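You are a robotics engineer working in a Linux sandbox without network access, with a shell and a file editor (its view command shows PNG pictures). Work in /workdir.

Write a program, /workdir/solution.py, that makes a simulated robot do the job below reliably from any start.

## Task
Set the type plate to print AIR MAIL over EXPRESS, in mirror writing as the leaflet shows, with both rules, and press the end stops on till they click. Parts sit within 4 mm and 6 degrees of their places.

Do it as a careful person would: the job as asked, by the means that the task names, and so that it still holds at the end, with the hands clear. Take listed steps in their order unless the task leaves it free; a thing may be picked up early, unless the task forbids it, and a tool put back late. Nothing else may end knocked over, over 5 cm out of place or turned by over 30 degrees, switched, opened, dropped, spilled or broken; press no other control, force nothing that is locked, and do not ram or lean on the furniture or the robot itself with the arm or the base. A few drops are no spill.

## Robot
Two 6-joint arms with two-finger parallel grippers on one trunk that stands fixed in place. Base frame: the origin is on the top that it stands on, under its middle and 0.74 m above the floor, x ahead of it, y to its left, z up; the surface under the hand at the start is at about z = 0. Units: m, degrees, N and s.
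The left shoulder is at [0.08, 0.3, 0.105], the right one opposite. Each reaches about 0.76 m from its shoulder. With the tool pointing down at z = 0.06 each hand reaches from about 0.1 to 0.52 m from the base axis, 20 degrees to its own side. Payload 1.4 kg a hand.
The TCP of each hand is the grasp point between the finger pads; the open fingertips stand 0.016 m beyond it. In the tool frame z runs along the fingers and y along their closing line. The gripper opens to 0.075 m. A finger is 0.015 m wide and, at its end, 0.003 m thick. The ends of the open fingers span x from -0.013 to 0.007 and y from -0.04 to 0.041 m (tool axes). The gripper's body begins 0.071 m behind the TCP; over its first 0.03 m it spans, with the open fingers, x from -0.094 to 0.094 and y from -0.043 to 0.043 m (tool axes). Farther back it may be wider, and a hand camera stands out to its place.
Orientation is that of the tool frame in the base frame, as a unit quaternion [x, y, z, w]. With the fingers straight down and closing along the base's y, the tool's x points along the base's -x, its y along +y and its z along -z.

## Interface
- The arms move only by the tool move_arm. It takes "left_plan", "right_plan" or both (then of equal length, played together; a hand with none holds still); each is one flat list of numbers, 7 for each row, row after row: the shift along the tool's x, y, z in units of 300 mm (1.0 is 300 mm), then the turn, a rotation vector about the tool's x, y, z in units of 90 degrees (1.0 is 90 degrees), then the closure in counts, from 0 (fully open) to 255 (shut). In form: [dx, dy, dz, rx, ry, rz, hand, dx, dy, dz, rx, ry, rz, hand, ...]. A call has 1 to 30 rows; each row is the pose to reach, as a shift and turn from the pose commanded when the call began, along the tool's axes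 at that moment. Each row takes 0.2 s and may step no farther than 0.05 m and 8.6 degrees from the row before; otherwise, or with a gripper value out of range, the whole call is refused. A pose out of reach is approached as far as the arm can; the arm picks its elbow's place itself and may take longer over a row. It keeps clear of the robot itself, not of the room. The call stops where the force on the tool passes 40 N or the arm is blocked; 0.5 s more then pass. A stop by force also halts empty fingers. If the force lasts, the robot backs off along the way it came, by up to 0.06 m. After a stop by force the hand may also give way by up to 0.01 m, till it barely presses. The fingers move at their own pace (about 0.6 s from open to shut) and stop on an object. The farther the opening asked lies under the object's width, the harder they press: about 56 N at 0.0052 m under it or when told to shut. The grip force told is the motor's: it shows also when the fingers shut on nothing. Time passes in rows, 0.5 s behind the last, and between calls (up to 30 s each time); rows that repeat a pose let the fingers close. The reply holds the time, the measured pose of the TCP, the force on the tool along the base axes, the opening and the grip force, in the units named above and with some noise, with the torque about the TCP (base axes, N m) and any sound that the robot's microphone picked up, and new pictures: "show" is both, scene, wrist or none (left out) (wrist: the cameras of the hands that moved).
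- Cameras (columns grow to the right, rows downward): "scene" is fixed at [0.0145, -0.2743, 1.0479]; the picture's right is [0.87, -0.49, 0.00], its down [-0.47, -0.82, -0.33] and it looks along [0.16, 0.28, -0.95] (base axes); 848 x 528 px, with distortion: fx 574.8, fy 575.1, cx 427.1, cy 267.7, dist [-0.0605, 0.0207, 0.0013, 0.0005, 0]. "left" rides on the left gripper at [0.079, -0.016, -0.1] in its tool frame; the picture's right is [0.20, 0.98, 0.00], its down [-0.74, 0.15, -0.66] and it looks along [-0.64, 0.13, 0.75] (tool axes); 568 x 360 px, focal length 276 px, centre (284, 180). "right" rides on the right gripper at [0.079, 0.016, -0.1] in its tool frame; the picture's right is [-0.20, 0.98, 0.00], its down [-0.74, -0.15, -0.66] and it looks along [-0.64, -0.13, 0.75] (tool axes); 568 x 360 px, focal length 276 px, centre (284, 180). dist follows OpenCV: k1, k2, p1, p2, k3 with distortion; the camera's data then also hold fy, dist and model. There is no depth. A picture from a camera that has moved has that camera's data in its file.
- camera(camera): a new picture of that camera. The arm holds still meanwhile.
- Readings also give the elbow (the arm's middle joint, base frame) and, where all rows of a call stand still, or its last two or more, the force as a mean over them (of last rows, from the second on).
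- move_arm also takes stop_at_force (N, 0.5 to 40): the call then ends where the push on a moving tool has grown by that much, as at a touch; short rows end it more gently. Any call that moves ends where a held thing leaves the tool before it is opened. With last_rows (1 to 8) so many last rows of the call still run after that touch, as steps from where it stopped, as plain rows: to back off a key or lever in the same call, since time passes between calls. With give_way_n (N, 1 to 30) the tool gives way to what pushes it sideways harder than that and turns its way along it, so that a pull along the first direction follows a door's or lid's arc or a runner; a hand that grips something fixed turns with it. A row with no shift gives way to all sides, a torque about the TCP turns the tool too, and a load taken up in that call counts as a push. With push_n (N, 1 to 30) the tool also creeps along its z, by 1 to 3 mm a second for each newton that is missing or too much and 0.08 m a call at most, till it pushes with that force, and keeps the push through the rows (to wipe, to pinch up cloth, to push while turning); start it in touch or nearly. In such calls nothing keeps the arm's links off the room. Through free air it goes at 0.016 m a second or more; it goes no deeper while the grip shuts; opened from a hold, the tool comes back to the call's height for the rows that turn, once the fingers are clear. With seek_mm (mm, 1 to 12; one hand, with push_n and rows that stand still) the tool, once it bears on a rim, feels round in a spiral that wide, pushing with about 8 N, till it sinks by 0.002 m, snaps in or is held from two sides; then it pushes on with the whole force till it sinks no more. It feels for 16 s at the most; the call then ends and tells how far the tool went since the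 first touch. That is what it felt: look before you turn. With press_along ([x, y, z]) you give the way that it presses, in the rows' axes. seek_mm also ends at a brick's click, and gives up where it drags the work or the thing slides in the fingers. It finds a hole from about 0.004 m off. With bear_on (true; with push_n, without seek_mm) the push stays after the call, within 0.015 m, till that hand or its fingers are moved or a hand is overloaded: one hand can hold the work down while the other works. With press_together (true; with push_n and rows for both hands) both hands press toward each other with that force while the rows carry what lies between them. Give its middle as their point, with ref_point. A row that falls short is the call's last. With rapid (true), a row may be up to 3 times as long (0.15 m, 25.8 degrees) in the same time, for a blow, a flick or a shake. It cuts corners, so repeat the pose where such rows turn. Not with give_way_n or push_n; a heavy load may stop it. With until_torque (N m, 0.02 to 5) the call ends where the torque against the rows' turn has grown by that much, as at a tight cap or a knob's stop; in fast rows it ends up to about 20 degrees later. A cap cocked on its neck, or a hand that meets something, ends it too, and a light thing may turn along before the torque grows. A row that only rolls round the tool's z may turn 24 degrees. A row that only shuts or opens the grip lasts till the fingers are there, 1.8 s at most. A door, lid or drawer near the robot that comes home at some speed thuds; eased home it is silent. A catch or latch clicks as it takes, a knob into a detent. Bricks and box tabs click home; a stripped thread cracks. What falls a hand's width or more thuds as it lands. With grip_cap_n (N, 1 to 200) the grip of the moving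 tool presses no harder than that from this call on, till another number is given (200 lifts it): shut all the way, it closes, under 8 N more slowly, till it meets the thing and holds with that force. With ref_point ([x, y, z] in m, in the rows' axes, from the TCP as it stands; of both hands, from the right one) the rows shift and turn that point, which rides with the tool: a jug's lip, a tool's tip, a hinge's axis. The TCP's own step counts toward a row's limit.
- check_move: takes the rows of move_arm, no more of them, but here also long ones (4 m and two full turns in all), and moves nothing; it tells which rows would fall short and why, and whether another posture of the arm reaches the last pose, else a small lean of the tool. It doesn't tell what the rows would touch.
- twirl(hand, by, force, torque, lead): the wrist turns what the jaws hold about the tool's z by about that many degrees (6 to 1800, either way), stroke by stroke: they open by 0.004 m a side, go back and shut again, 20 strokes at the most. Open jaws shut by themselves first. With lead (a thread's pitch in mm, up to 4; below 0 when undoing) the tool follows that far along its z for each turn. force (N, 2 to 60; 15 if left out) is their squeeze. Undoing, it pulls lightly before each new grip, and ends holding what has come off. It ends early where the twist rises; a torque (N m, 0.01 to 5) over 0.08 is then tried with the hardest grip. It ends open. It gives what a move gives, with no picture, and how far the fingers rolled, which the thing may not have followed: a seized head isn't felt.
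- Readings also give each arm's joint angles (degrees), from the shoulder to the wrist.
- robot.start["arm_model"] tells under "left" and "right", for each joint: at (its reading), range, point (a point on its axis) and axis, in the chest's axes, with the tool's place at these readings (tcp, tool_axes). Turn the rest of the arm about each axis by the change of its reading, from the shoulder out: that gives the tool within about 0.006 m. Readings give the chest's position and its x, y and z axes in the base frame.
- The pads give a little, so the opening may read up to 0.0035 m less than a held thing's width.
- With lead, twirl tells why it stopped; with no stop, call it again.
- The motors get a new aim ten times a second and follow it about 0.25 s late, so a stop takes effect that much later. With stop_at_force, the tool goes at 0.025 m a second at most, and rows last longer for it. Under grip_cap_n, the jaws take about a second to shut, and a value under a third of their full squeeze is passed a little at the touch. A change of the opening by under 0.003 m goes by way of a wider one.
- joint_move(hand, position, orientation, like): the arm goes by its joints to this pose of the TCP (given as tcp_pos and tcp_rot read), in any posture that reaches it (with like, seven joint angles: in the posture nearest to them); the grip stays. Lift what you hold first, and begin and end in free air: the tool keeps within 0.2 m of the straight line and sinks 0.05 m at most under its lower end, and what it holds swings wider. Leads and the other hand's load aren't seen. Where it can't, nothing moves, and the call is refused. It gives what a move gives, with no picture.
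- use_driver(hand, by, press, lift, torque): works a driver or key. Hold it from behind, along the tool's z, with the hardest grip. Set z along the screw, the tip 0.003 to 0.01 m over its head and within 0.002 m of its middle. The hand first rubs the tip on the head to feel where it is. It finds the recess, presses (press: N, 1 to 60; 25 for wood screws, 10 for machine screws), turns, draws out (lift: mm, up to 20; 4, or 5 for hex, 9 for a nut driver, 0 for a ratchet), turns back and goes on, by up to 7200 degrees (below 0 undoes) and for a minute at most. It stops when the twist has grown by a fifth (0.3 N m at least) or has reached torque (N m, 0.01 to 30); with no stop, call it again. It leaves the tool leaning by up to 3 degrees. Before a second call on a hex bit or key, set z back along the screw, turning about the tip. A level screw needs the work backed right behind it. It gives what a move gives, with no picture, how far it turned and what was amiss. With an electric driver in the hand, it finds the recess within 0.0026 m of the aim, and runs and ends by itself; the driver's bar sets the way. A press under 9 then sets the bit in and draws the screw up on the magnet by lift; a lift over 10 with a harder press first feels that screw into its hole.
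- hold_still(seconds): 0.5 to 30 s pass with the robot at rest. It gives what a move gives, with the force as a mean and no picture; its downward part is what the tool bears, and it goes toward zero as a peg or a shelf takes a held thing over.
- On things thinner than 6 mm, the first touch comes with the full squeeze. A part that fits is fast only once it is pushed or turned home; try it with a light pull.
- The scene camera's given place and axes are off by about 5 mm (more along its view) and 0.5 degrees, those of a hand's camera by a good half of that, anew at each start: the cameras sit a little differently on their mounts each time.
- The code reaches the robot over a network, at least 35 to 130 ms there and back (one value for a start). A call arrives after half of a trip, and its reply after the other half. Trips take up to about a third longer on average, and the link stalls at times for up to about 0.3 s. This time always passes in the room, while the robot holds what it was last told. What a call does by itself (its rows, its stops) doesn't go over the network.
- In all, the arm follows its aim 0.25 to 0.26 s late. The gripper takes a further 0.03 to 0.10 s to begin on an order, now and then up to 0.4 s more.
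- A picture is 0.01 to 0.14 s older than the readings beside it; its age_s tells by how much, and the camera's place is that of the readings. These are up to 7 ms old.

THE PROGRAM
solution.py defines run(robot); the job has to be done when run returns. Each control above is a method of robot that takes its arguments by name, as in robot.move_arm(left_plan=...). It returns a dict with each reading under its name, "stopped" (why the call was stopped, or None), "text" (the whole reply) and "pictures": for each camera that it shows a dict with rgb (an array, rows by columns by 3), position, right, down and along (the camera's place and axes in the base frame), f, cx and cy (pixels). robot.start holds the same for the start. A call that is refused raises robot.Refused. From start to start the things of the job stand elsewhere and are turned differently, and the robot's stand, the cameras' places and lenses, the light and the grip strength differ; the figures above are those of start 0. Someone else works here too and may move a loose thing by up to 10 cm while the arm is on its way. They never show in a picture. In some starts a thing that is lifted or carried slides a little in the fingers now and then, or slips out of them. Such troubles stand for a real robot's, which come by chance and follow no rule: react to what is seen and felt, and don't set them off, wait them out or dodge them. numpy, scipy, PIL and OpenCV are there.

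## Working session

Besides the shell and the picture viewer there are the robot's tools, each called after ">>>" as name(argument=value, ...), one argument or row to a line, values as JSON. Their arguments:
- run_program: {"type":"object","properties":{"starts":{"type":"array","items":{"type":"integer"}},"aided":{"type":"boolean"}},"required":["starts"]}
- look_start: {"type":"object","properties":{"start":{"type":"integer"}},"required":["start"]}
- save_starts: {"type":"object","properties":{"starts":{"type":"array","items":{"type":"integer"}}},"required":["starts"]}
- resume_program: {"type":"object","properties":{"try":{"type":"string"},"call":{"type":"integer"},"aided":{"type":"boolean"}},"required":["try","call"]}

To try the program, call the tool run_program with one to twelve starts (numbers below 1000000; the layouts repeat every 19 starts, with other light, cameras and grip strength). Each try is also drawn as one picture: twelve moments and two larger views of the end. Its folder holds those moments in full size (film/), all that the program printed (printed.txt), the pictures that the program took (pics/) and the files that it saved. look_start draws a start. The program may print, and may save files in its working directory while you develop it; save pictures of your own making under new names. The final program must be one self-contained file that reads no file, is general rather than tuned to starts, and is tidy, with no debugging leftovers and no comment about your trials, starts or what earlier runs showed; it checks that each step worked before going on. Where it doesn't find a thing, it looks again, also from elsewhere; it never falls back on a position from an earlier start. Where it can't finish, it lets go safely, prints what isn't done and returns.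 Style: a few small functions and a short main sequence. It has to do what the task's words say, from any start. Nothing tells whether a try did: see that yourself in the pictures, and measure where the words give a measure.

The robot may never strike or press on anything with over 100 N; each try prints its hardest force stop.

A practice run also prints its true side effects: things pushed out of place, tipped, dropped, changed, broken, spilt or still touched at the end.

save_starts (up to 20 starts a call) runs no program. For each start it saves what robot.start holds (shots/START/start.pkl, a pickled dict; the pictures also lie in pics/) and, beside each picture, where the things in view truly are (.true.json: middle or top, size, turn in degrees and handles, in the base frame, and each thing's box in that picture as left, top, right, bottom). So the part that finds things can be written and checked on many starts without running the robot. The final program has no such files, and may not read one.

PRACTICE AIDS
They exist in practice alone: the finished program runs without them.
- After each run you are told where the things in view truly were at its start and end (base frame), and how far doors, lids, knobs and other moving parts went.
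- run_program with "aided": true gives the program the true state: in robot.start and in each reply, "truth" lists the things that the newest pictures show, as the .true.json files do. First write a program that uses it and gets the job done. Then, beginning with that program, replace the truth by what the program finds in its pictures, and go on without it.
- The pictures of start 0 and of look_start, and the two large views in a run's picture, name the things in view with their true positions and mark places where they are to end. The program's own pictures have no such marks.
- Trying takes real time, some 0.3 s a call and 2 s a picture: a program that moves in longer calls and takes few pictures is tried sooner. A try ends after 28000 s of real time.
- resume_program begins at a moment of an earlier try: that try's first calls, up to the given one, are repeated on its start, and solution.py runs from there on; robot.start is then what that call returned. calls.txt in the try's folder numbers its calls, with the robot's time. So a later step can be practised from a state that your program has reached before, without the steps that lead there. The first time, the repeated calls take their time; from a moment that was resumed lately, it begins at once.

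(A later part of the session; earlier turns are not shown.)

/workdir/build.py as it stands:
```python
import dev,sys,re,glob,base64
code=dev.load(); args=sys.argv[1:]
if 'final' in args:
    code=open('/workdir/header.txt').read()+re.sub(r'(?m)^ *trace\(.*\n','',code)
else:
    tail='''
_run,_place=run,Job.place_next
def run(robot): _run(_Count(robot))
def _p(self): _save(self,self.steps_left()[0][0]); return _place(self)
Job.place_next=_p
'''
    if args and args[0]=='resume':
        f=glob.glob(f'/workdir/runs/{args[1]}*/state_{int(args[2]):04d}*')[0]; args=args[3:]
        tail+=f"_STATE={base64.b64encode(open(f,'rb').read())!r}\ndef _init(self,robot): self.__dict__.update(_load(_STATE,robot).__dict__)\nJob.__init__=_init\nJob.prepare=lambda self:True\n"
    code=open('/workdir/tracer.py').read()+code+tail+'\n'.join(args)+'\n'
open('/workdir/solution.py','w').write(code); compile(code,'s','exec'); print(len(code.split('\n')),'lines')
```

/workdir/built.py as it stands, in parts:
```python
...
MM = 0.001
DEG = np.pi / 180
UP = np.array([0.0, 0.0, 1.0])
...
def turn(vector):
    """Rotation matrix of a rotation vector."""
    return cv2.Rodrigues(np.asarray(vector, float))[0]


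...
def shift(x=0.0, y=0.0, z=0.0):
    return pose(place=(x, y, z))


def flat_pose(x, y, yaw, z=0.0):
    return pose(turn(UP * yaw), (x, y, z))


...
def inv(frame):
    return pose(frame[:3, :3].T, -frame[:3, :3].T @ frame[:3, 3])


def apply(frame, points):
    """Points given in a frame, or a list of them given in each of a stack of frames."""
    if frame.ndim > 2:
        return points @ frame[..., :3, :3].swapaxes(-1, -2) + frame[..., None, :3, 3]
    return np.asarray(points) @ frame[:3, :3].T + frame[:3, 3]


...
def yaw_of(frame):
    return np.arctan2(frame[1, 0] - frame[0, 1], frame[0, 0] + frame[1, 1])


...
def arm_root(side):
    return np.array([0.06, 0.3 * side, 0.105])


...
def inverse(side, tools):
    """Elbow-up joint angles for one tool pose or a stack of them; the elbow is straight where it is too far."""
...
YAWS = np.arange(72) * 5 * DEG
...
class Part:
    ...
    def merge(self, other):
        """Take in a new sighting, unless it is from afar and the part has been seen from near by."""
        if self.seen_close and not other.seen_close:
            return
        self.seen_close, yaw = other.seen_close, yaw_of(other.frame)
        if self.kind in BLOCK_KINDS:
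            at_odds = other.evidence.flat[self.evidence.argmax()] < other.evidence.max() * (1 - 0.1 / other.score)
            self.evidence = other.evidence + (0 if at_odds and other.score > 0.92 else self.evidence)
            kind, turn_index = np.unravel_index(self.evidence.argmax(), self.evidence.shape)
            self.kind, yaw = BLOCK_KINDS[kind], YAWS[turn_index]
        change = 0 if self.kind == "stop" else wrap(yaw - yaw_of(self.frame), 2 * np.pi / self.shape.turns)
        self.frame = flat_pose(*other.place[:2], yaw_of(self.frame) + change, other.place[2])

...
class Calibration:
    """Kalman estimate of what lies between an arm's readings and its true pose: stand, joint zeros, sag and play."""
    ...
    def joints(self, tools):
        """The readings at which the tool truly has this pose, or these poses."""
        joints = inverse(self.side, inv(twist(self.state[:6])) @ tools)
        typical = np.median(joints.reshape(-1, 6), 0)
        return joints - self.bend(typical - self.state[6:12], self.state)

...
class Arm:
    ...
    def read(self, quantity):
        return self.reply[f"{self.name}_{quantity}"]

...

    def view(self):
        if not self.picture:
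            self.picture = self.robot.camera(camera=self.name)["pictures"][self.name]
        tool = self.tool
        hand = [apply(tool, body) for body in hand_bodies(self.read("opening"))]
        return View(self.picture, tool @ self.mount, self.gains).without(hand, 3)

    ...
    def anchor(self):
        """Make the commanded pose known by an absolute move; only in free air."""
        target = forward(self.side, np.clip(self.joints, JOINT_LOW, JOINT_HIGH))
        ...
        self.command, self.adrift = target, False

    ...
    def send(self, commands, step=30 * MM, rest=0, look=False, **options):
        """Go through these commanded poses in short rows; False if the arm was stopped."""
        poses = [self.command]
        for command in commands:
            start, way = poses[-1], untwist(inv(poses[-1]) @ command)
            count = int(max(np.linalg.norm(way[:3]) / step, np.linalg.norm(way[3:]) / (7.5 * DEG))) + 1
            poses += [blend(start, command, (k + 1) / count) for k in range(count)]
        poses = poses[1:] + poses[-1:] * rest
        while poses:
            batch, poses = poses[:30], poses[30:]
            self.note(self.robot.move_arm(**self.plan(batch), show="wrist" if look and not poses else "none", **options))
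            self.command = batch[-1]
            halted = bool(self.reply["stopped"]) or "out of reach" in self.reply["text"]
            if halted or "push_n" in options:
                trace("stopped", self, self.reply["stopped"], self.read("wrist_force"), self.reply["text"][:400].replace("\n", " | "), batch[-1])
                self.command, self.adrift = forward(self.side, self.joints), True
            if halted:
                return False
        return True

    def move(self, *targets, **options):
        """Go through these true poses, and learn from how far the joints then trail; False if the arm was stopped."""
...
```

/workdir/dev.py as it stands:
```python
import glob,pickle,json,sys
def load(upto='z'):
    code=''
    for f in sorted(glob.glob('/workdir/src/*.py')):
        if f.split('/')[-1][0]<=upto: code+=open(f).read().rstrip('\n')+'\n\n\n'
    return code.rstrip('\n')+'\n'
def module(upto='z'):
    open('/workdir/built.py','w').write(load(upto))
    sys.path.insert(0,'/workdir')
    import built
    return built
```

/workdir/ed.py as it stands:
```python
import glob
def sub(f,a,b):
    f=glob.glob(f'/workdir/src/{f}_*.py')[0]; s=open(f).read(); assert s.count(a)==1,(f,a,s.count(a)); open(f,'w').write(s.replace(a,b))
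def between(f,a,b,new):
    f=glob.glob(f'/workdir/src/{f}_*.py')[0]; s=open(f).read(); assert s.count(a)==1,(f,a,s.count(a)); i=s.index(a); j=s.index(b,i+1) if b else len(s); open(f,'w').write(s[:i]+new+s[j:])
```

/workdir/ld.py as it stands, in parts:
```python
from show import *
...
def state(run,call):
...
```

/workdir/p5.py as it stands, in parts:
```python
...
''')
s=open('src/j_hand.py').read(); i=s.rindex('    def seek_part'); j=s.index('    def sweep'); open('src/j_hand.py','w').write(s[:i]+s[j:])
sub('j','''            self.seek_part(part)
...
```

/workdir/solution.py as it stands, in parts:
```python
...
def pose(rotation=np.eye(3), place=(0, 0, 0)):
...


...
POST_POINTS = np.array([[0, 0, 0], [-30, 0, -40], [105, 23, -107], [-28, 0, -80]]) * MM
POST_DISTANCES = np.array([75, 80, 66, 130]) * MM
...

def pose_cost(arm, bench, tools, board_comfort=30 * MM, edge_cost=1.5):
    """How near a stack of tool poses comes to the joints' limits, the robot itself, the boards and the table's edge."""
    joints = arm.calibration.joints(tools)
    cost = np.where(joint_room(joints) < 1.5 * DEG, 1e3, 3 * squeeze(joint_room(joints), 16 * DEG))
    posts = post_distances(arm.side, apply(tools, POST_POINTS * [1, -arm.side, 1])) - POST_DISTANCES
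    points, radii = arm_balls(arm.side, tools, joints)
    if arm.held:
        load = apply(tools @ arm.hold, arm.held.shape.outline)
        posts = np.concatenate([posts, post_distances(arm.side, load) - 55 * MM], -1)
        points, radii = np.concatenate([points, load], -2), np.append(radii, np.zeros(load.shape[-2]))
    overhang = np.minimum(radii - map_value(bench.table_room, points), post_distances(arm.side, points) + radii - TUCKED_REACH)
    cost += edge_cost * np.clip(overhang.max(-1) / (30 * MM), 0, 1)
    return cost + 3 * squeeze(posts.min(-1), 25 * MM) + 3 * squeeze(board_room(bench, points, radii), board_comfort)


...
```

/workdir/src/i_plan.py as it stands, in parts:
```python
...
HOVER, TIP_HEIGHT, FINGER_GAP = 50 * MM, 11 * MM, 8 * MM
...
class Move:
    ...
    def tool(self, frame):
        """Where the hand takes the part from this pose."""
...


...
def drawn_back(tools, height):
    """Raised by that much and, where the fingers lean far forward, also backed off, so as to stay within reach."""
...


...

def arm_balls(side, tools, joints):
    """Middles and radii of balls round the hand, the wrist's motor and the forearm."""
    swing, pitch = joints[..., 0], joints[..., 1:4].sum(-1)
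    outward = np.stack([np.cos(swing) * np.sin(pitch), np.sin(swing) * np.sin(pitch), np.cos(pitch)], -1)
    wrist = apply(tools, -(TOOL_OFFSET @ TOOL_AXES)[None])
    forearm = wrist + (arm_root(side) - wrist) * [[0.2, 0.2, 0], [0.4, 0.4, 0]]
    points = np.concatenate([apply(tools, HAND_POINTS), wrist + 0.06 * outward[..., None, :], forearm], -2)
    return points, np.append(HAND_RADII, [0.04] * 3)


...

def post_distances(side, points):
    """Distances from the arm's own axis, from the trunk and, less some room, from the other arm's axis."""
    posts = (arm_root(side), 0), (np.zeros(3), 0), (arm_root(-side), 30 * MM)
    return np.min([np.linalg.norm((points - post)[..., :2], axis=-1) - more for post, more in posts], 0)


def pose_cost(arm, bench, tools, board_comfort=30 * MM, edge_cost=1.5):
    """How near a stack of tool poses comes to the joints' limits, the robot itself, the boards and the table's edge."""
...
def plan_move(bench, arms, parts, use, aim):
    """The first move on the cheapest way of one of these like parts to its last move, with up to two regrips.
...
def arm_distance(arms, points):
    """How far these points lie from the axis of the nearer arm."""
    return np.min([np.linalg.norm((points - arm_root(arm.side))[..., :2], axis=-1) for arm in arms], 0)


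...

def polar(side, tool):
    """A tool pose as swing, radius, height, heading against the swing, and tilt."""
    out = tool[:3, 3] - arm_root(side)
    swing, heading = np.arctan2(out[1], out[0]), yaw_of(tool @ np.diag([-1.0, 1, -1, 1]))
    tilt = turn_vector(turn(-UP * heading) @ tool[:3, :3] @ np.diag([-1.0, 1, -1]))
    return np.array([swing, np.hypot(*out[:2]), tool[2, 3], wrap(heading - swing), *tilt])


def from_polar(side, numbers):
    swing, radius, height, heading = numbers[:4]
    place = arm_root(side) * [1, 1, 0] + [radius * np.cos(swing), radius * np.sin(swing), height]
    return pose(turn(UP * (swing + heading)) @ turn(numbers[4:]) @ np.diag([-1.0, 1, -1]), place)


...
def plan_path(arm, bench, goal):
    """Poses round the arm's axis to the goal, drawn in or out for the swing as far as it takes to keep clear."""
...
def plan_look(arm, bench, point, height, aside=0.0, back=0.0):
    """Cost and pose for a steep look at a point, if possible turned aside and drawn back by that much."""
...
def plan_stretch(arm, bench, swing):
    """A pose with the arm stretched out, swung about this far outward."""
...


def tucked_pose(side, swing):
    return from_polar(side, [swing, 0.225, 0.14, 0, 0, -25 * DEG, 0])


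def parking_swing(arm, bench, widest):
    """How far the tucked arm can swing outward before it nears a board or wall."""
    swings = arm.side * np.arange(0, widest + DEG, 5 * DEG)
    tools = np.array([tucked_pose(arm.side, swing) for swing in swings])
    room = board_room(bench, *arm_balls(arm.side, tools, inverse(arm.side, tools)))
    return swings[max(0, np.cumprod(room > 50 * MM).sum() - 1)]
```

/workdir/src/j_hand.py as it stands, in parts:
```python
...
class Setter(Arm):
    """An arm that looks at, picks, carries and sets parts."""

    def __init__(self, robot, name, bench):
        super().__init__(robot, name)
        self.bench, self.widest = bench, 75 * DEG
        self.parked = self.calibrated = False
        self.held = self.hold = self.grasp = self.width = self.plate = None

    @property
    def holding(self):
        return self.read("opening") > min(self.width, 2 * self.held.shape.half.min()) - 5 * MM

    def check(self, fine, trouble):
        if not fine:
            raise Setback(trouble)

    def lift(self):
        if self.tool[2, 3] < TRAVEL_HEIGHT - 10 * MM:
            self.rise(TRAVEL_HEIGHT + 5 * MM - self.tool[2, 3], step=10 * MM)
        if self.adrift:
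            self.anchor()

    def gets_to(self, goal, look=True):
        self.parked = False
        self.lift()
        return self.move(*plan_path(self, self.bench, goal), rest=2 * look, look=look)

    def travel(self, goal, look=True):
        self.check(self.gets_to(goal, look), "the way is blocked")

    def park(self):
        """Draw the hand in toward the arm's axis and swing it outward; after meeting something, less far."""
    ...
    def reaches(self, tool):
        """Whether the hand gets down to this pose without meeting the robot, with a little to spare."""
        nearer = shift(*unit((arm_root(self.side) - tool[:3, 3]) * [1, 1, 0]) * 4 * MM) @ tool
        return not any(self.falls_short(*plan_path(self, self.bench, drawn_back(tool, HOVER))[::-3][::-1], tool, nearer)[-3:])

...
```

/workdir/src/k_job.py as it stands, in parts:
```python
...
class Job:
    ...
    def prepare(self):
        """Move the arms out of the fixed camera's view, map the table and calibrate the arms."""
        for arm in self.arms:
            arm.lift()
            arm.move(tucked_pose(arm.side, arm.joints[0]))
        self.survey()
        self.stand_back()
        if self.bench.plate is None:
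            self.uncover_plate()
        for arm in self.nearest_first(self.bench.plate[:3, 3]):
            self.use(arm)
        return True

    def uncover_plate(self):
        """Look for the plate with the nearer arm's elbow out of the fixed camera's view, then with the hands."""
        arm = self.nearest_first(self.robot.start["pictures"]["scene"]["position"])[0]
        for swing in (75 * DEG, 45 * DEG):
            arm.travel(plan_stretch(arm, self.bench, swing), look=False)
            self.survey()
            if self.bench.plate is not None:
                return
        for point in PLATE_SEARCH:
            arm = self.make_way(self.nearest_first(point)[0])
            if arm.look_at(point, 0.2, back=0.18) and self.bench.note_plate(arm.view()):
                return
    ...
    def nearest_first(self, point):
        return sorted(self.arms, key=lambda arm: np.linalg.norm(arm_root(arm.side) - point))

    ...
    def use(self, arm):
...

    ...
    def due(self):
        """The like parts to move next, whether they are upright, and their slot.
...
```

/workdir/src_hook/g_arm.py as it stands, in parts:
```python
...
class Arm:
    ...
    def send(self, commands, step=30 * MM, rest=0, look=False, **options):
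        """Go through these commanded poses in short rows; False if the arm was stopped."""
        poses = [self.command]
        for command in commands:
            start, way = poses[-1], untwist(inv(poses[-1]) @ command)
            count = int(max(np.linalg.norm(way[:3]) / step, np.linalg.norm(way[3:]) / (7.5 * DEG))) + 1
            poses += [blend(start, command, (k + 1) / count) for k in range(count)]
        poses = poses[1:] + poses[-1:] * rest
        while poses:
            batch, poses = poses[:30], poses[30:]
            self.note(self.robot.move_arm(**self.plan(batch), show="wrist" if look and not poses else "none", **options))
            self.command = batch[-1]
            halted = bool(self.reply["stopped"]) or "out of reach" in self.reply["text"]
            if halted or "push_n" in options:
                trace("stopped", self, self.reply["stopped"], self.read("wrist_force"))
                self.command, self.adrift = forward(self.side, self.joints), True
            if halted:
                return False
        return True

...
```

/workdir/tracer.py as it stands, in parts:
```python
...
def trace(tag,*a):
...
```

```bash
cd /workdir && python3 - <<'E'
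from ed import *
import re
sub('g','''trace("stopped", self, self.reply["stopped"], self.read("wrist_force"), self.reply["text"][:400].replace("\\n", " | "), batch[-1])''','''trace("stopped", self, self.reply["stopped"], self.read("wrist_force"))''')
sub('g','''    def view(self):
        if not self.picture:''','''    @property
    def stand(self):
        """Where the robot stands on the map, as far as this arm has learnt it."""
        return flat_pose(*self.calibration.state[[0, 1, 5]])

    @property
    def root(self):
        return apply(self.stand, arm_root(self.side))

    def view(self):
        if not self.picture:''')
sub('e','''            self.evidence = other.evidence + (0 if at_odds and other.score > 0.92 else self.evidence)
''','''            self.evidence = other.evidence + (0 if at_odds and other.score > 0.92 else weight * self.evidence)
''')
sub('e','''        self.seen_close, yaw = other.seen_close, yaw_of(other.frame)
''','''        weight = 1 if self.seen_close else 0.5
        self.seen_close, yaw = other.seen_close, yaw_of(other.frame)
''')
sub('e','''"""Take in a new sighting, unless it is from afar and the part has been seen from near by."""''',
 '''"""Take in a new sighting. Those from afar fade, and no longer count once the part has been seen from near by."""''')
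f='src/i_plan.py'; s=open(f).read()
s=s.replace('def arm_balls(side,','def arm_balls(arm,').replace('(arm_root(side) - wrist)','(arm.root - wrist)')
s=s.replace('def post_distances(side, points)','def post_distances(arm, points)')
s=s.replace('posts = (arm_root(side), 0), (np.zeros(3), 0), (arm_root(-side), 30 * MM)','posts = (arm.root, 0), (arm.stand[:3, 3], 0), (apply(arm.stand, arm_root(-arm.side)), 30 * MM)')
s=s.replace('(points - arm_root(arm.side))','(points - arm.root)')
s=s.replace('def polar(side,','def polar(arm,').replace('tool[:3, 3] - arm_root(side)','tool[:3, 3] - arm.root')
s=s.replace('def from_polar(side,','def from_polar(arm,').replace('place = arm_root(side) *','place = arm.root *')
s=s.replace('def tucked_pose(side,','def tucked_pose(arm,').replace('from_polar(side,','from_polar(arm,')
s=s.replace('inverse(arm.side, tools)))','arm.calibration.joints(tools)))')
s=re.sub(r'(post_distances|arm_balls|polar|tucked_pose)\(arm\.side,',r'\1(arm,',s)
open(f,'w').write(s)
f='src/j_hand.py'; s=open(f).read()
s=re.sub(r'(polar|tucked_pose)\(self\.side,',r'\1(self,',s).replace('(arm_root(self.side) - tool','(self.root - tool')
open(f,'w').write(s)
f='src/k_job.py'; s=open(f).read()
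s=s.replace('tucked_pose(arm.side,','tucked_pose(arm,').replace('arm_root(arm.side) - point','arm.root - point')
open(f,'w').write(s)
sub('j','''        if self.adrift:
            self.anchor()
''','''        if self.adrift:
            try:
                self.anchor()
            except self.robot.Refused:
                self.back_away()
                self.anchor()

    def back_away(self):
        """Step sideways from what the hand has come too near."""
        tools = np.array([shift(*turn(UP * yaw) @ (30 * MM, 0, 0)) @ self.tool for yaw in YAWS[::6]])
        self.move(tools[pose_cost(self, self.bench, tools).argmin()], step=10 * MM)
''')
sub('k','''            self.use(arm)
        return True
''','''            self.use(arm)
        if any(np.linalg.norm(arm.root - arm_root(arm.side)) > 35 * MM for arm in self.arms):
            self.square_map()
        return True

    def square_map(self):
        """Correct a rough first pose of the plate so that the arms' axes come out where they are; calibrate anew."""
        left, right = (arm.root for arm in self.arms)
        skew = np.arctan2(right[0] - left[0], left[1] - right[1])
        error = flat_pose(*(left + right)[:2] / 2, skew) @ shift(-arm_root(1)[0])
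        self.bench.plate = inv(error) @ self.bench.plate
        for arm in self.arms:
            arm.calibration, arm.calibrated = Calibration(arm.side), False
''')
E
grep -n "arm_root\|side" src/i_plan.py | cut -c1-170; python3 build.py; python3 - <<'E'
from ld import *
import time
np.set_printoptions(precision=1,suppress=True,linewidth=200)
j=state('078',37); j.square_map(); print(j.bench.plate[:3,3]*1000,np.degrees(yaw_of(j.bench.plate)))
j=state('078',298)
for a in j.arms:
    print(a.name,a.root*1000,np.degrees(a.calibration.joints(tucked_pose(a,parking_swing(a,j.bench,75*DEG)))))
    t=tucked_pose(a,.3); print(np.abs(from_polar(a,polar(a,t))-t).max())
t=time.time(); parts,up,slot=j.due(); m=plan_move(j.bench,j.arms,parts,'set',slot); print(m.cost,m.arm.name,m.use,time.time()-t)
p=plan_path(m.arm,j.bench,drawn_back(m.tool(m.frame),HOVER)); print(len(p),pose_cost(m.arm,j.bench,p))
print(plan_look(j.arms[0],j.bench,np.array([.14,.13,0]),.07)[0], plan_stretch(j.arms[0],j.bench,1.)[:3,3]*1000)
E
```

```text
71:        side = flat_pose(0, 0, quarter * np.pi / 2)
72:        middle = apply(side, [(offset - 6 * (block and lean > 45)) * MM, 0, 0]) - [3 * MM * (block and quarter % 2 == 0), 0, 0]
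76:        grips.append(Grip(shift(*middle) @ side @ pad_pose(lean * DEG), 2 * shape.half[1 - quarter % 2], cost, use, middle))
118:    posts = (arm.root, 0), (arm.stand[:3, 3], 0), (apply(arm.stand, arm_root(-arm.side)), 30 * MM)
126:    posts = post_distances(arm, apply(tools, POST_POINTS * [1, -arm.side, 1])) - POST_DISTANCES
232:    """Poses of a rule that lies on its side behind a point of a part, face toward it, its end sloping down."""
236:    for side, slope, beyond in itertools.product((1, -1), np.radians([18, 24, 30]), (10 * MM, 18 * MM)):
237:        rotation = turn(UP * side * np.pi / 2) @ turn((0, slope, 0)) @ turn((side * 84 * DEG, 0, 0))
238:        frames.append(start @ pose(rotation, (0, side * beyond, 0)) @ shift(-80 * MM, side * 5 * MM, -BODY))
325:def plan_look(arm, bench, point, height, aside=0.0, back=0.0):
326:    """Cost and pose for a steep look at a point, if possible turned aside and drawn back by that much."""
333:    cost = pose_cost(arm, bench, tools, edge_cost=9) + np.abs(options - [aside, 0, back]) @ [0.4, 0.6, 6]
340:    tools = np.array([from_polar(arm, [arm.side * other, 0.36, 0.14, 0, 0, 10 * DEG, 0]) for other in swings])
350:    swings = arm.side * np.arange(0, widest + DEG, 5 * DEG)
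2181 lines
[360.3  43.1   0. ] -88.592194693368
left [ 49.7 278.4 105. ] [ 69.  -24.   30.8  58.1   0.8  -5.1]
5.551115123125783e-17
right [ 116.  -313.4  105. ] [-79.7 -23.8  30.   54.7   0.    2.4]
5.551115123125783e-17
0.11266666666666666 right set 0.32334423065185547
20 [0.1 0.1 0.1 0.1 0.1 0.1 0.1 0.1 0.1 0.1 0.1 0.  0.  0.  0.  0.  0.  0.  0.  0. ]
0.10471975511965977 [256.2 573.3 140. ]
```

```bash
cd /workdir && ST=$(python3 -c "
from ld import *
print(state('078',443).arms[1].calibration.state.tolist())") && python3 build.py "
def run(robot):
    job=Job(_Count(robot)); r=job.arms[1]
    for arm in job.arms:
        arm.lift(); arm.move(tucked_pose(arm, arm.joints[0]))
    job.bench.plate=flat_pose(.372,.058,-84*DEG)
    r.calibration.state=np.array($ST)
    good=Arm.stand; Arm.stand=property(lambda s:np.eye(4))
    back=Setter.back_away
    def b(s): print('back away from',s.read('tcp_pos')); back(s); print(' to',s.read('tcp_pos'),s.reply['stopped'])
    Setter.back_away=b
    for fixed in (0,1):
        for p,aside in (((.66,-.52,0),0),((.66,-.52,0),-50),((.53,-.52,0),-50),((.53,-.26,0),0),((.53,-.13,0),50),((.14,-.52,0),0)):
            try:
                r.parked=False; r.park()
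                print(fixed,p,aside,r.gets_to(plan_look(r,job.bench,np.array(p),.07,aside*DEG)[1],False))
            except (Setback,robot.Refused) as t: print('trouble',t)
        Arm.stand=good
"
```

```text
2199 lines
```

>>> run_program(
  starts=[3014],
)

```text
start 3014: the program ran to its end; ended at 121 s after 44 calls; force stops 0; side effects: none; picture: runs/079_start3014/film.png
truly, at the start (base frame, m): type plate middle [0.36, 0.05, 0.011], turned -90.0 degrees; letter a type block middle [0.351, 0.235, 0.012], turned 118.0 degrees; letter i type block middle [0.453, -0.251, 0.012], turned 5.0 degrees; letter r type block middle [0.345, 0.324, 0.012], turned 159.0 degrees; blank type block middle [0.335, -0.333, 0.01], turned 5.0 degrees; letter a type block middle [0.284, 0.285, 0.012], turned 72.0 degrees; letter i type block middle [0.282, 0.237, 0.012], turned -172.0 degrees; letter l type block middle [0.481, 0.014, 0.012], turned -4.0 degrees; letter e type block middle [0.366, -0.255, 0.012], turned -108.0 degrees; letter x type block middle [0.498, 0.116, 0.012], turned 24.0 degrees; letter p type block middle [0.48, -0.113, 0.012], turned -147.0 degrees; letter r type block middle [0.437, 0.381, 0.012], turned 16.0 degrees; letter e type block middle [0.457, 0.212, 0.012], turned -142.0 degrees; letter s type block middle [0.574, -0.098, 0.012], turned -75.0 degrees; letter s type block middle [0.112, -0.153, 0.012], turned -148.0 degrees; type rule middle [0.399, 0.26, 0.012], turned 85.0 degrees
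truly, at the end (base frame, m): type plate middle [0.36, 0.05, 0.011], turned -90.0 degrees; letter a type block middle [0.351, 0.235, 0.012], turned 118.0 degrees; letter r type block middle [0.345, 0.324, 0.012], turned 159.0 degrees; blank type block middle [0.335, -0.333, 0.01], turned 5.0 degrees; letter a type block middle [0.284, 0.285, 0.012], turned 72.0 degrees; letter i type block middle [0.282, 0.237, 0.012], turned -172.0 degrees; letter l type block middle [0.481, 0.014, 0.012], turned -4.0 degrees; letter x type block middle [0.498, 0.116, 0.012], turned 24.0 degrees; letter p type block middle [0.48, -0.113, 0.012], turned -147.0 degrees; letter r type block middle [0.437, 0.381, 0.012], turned 16.0 degrees; letter e type block middle [0.457, 0.212, 0.012], turned -142.0 degrees; letter s type block middle [0.574, -0.098, 0.012], turned -75.0 degrees; letter s type block middle [0.112, -0.153, 0.012], turned -148.0 degrees; type rule middle [0.399, 0.26, 0.012], turned 85.0 degrees; type rule middle [0.206, -0.366, 0.012], turned -14.0 degrees; end stop middle [0.267, 0.339, 0.011], turned 122.0 degrees
0 (0.66, -0.52, 0) 0 False
0 (0.66, -0.52, 0) -50 True
0 (0.53, -0.52, 0) -50 True
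0 (0.53, -0.26, 0) 0 False
0 (0.53, -0.13, 0) 50 False
0 (0.14, -0.52, 0) 0 True
1 (0.66, -0.52, 0) 0 True
1 (0.66, -0.52, 0) -50 True
1 (0.53, -0.52, 0) -50 True
1 (0.53, -0.26, 0) 0 True
1 (0.53, -0.13, 0) 50 True
1 (0.14, -0.52, 0) 0 True
```

```bash
cd /workdir && ST=$(python3 -c "
from ld import *
print(state('078',443).arms[1].calibration.state.tolist())") && python3 build.py "
def run(robot):
    job=Job(_Count(robot)); r=job.arms[1]
    for arm in job.arms:
        arm.lift(); arm.move(tucked_pose(arm, arm.joints[0]))
    job.bench.plate=flat_pose(.372,.058,-84*DEG)
    r.calibration.state=np.array($ST)
    Arm.stand=property(lambda s:np.eye(4))
    back=Setter.back_away
    def b(s): print(' back away from',s.read('tcp_pos')); back(s); print('  to',s.read('tcp_pos'),s.reply['stopped'],s.adrift)
    Setter.back_away=b
    for k in range(8):
        p,aside=(((.66,-.39,0),0),((.53,-.52,0),0),((.53,-.26,0),0),((.66,-.52,0),0))[k%4]
        try:
            r.parked=False; r.park()
            ok=r.gets_to(plan_look(r,job.bench,np.array(p),.07,aside*DEG)[1],False); print(p,aside,ok)
            if not ok and k>5: r.back_away(); r.anchor()
        except (Setback,robot.Refused) as t: print('trouble',t)
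"
```

```text
2199 lines
```

>>> run_program(
  starts=[3014],
)

```text
start 3014: the program ran to its end; ended at 83 s after 36 calls; force stops 0; side effects: none; picture: runs/080_start3014/film.png
truly, at the start (base frame, m): type plate middle [0.36, 0.05, 0.011], turned -90.0 degrees; letter a type block middle [0.351, 0.235, 0.012], turned 118.0 degrees; letter i type block middle [0.453, -0.251, 0.012], turned 5.0 degrees; letter r type block middle [0.345, 0.324, 0.012], turned 159.0 degrees; blank type block middle [0.335, -0.333, 0.01], turned 5.0 degrees; letter a type block middle [0.284, 0.285, 0.012], turned 72.0 degrees; letter i type block middle [0.282, 0.237, 0.012], turned -172.0 degrees; letter l type block middle [0.481, 0.014, 0.012], turned -4.0 degrees; letter e type block middle [0.366, -0.255, 0.012], turned -108.0 degrees; letter x type block middle [0.498, 0.116, 0.012], turned 24.0 degrees; letter p type block middle [0.48, -0.113, 0.012], turned -147.0 degrees; letter r type block middle [0.437, 0.381, 0.012], turned 16.0 degrees; letter e type block middle [0.457, 0.212, 0.012], turned -142.0 degrees; letter s type block middle [0.574, -0.098, 0.012], turned -75.0 degrees; letter s type block middle [0.112, -0.153, 0.012], turned -148.0 degrees; type rule middle [0.399, 0.26, 0.012], turned 85.0 degrees
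truly, at the end (base frame, m): type plate middle [0.36, 0.05, 0.011], turned -90.0 degrees; letter a type block middle [0.351, 0.235, 0.012], turned 118.0 degrees; letter r type block middle [0.345, 0.324, 0.012], turned 159.0 degrees; blank type block middle [0.335, -0.333, 0.01], turned 5.0 degrees; letter a type block middle [0.284, 0.285, 0.012], turned 72.0 degrees; letter i type block middle [0.282, 0.237, 0.012], turned -172.0 degrees; letter l type block middle [0.481, 0.014, 0.012], turned -4.0 degrees; letter x type block middle [0.498, 0.116, 0.012], turned 24.0 degrees; letter p type block middle [0.48, -0.113, 0.012], turned -147.0 degrees; letter r type block middle [0.437, 0.381, 0.012], turned 16.0 degrees; letter e type block middle [0.457, 0.212, 0.012], turned -142.0 degrees; letter s type block middle [0.574, -0.098, 0.012], turned -75.0 degrees; letter s type block middle [0.112, -0.153, 0.012], turned -148.0 degrees; type rule middle [0.399, 0.26, 0.012], turned 85.0 degrees; type rule middle [0.206, -0.366, 0.012], turned -14.0 degrees; end stop middle [0.267, 0.339, 0.011], turned 122.0 degrees
(0.66, -0.39, 0) 0 True
(0.53, -0.52, 0) 0 False
(0.53, -0.26, 0) 0 False
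(0.66, -0.52, 0) 0 False
(0.66, -0.39, 0) 0 True
(0.53, -0.52, 0) 0 False
(0.53, -0.26, 0) 0 False
 back away from [0.1796, -0.4399, 0.1129]
  to [0.2002, -0.4118, 0.1133] None True
(0.66, -0.52, 0) 0 False
 back away from [0.1536, -0.4639, 0.1083]
  to [0.1848, -0.4492, 0.1074] None True
```

```bash
cd /workdir && python3 - <<'E'
from ed import *
sub('i','''def pose_cost(arm,''','''def post_room(arm, tools):
    """The room that each of the hand's outer points has to the robot's posts."""
    return post_distances(arm, apply(tools, POST_POINTS * [1, -arm.side, 1])) - POST_DISTANCES


def pose_cost(arm,''')
sub('i','''    posts = post_distances(arm, apply(tools, POST_POINTS * [1, -arm.side, 1])) - POST_DISTANCES
''','''    posts = post_room(arm, tools)
''')
sub('j','''        """Step sideways from what the hand has come too near."""''','''        """Step away from the part of the robot that the hand has come too near."""''')
sub('j','''        self.move(tools[pose_cost(self, self.bench, tools).argmin()], step=10 * MM)
''','''        cost = pose_cost(self, self.bench, tools) - post_room(self, tools).min(-1) / (30 * MM)
        self.move(tools[cost.argmin()], step=10 * MM)
''')
E
python3 build.py && python3 - <<'E'
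from ld import *
np.set_printoptions(precision=1,suppress=True,linewidth=200)
from scipy.spatial.transform import Rotation as Ro
j=state('078',443); r=j.arms[1]
r.joints=inverse(-1,pose(Ro.from_quat([0.389,0.882,-0.104,0.245]).as_matrix(),(0.1677,-0.4517,0.1101)))
def mv(t,**k): print((t[:3,3]-r.tool[:3,3])*1000, polar(r,r.tool)[1],polar(r,t)[1],post_room(r,r.tool[None])*1000,post_room(r,t[None])*1000)
r.move=mv; r.back_away()
j=state('078',298); parts,up,slot=j.due(); m=plan_move(j.bench,j.arms,parts,'set',slot); print(m.cost,m.arm.name,m.use)
E
cp -r src src_bak11; python3 build.py final; cp solution.py final_bak11.py; python3 -m pyflakes solution.py 2>&1 | head; awk '{ if (length($0)>130) print NR": "length($0) }' solution.py; diff final_bak10.py solution.py | grep -c '^[<>]'
```

```text
2187 lines
[ 15. -26.   0.] 0.16894369003001863 0.1984994311650583 [[ 93.9  96.9 -41.5  26.9]] [[123.5 126.5 -11.8  56.5]]
0.11266666666666666 right set
2119 lines
python3.13: No module named pyflakes
113
```

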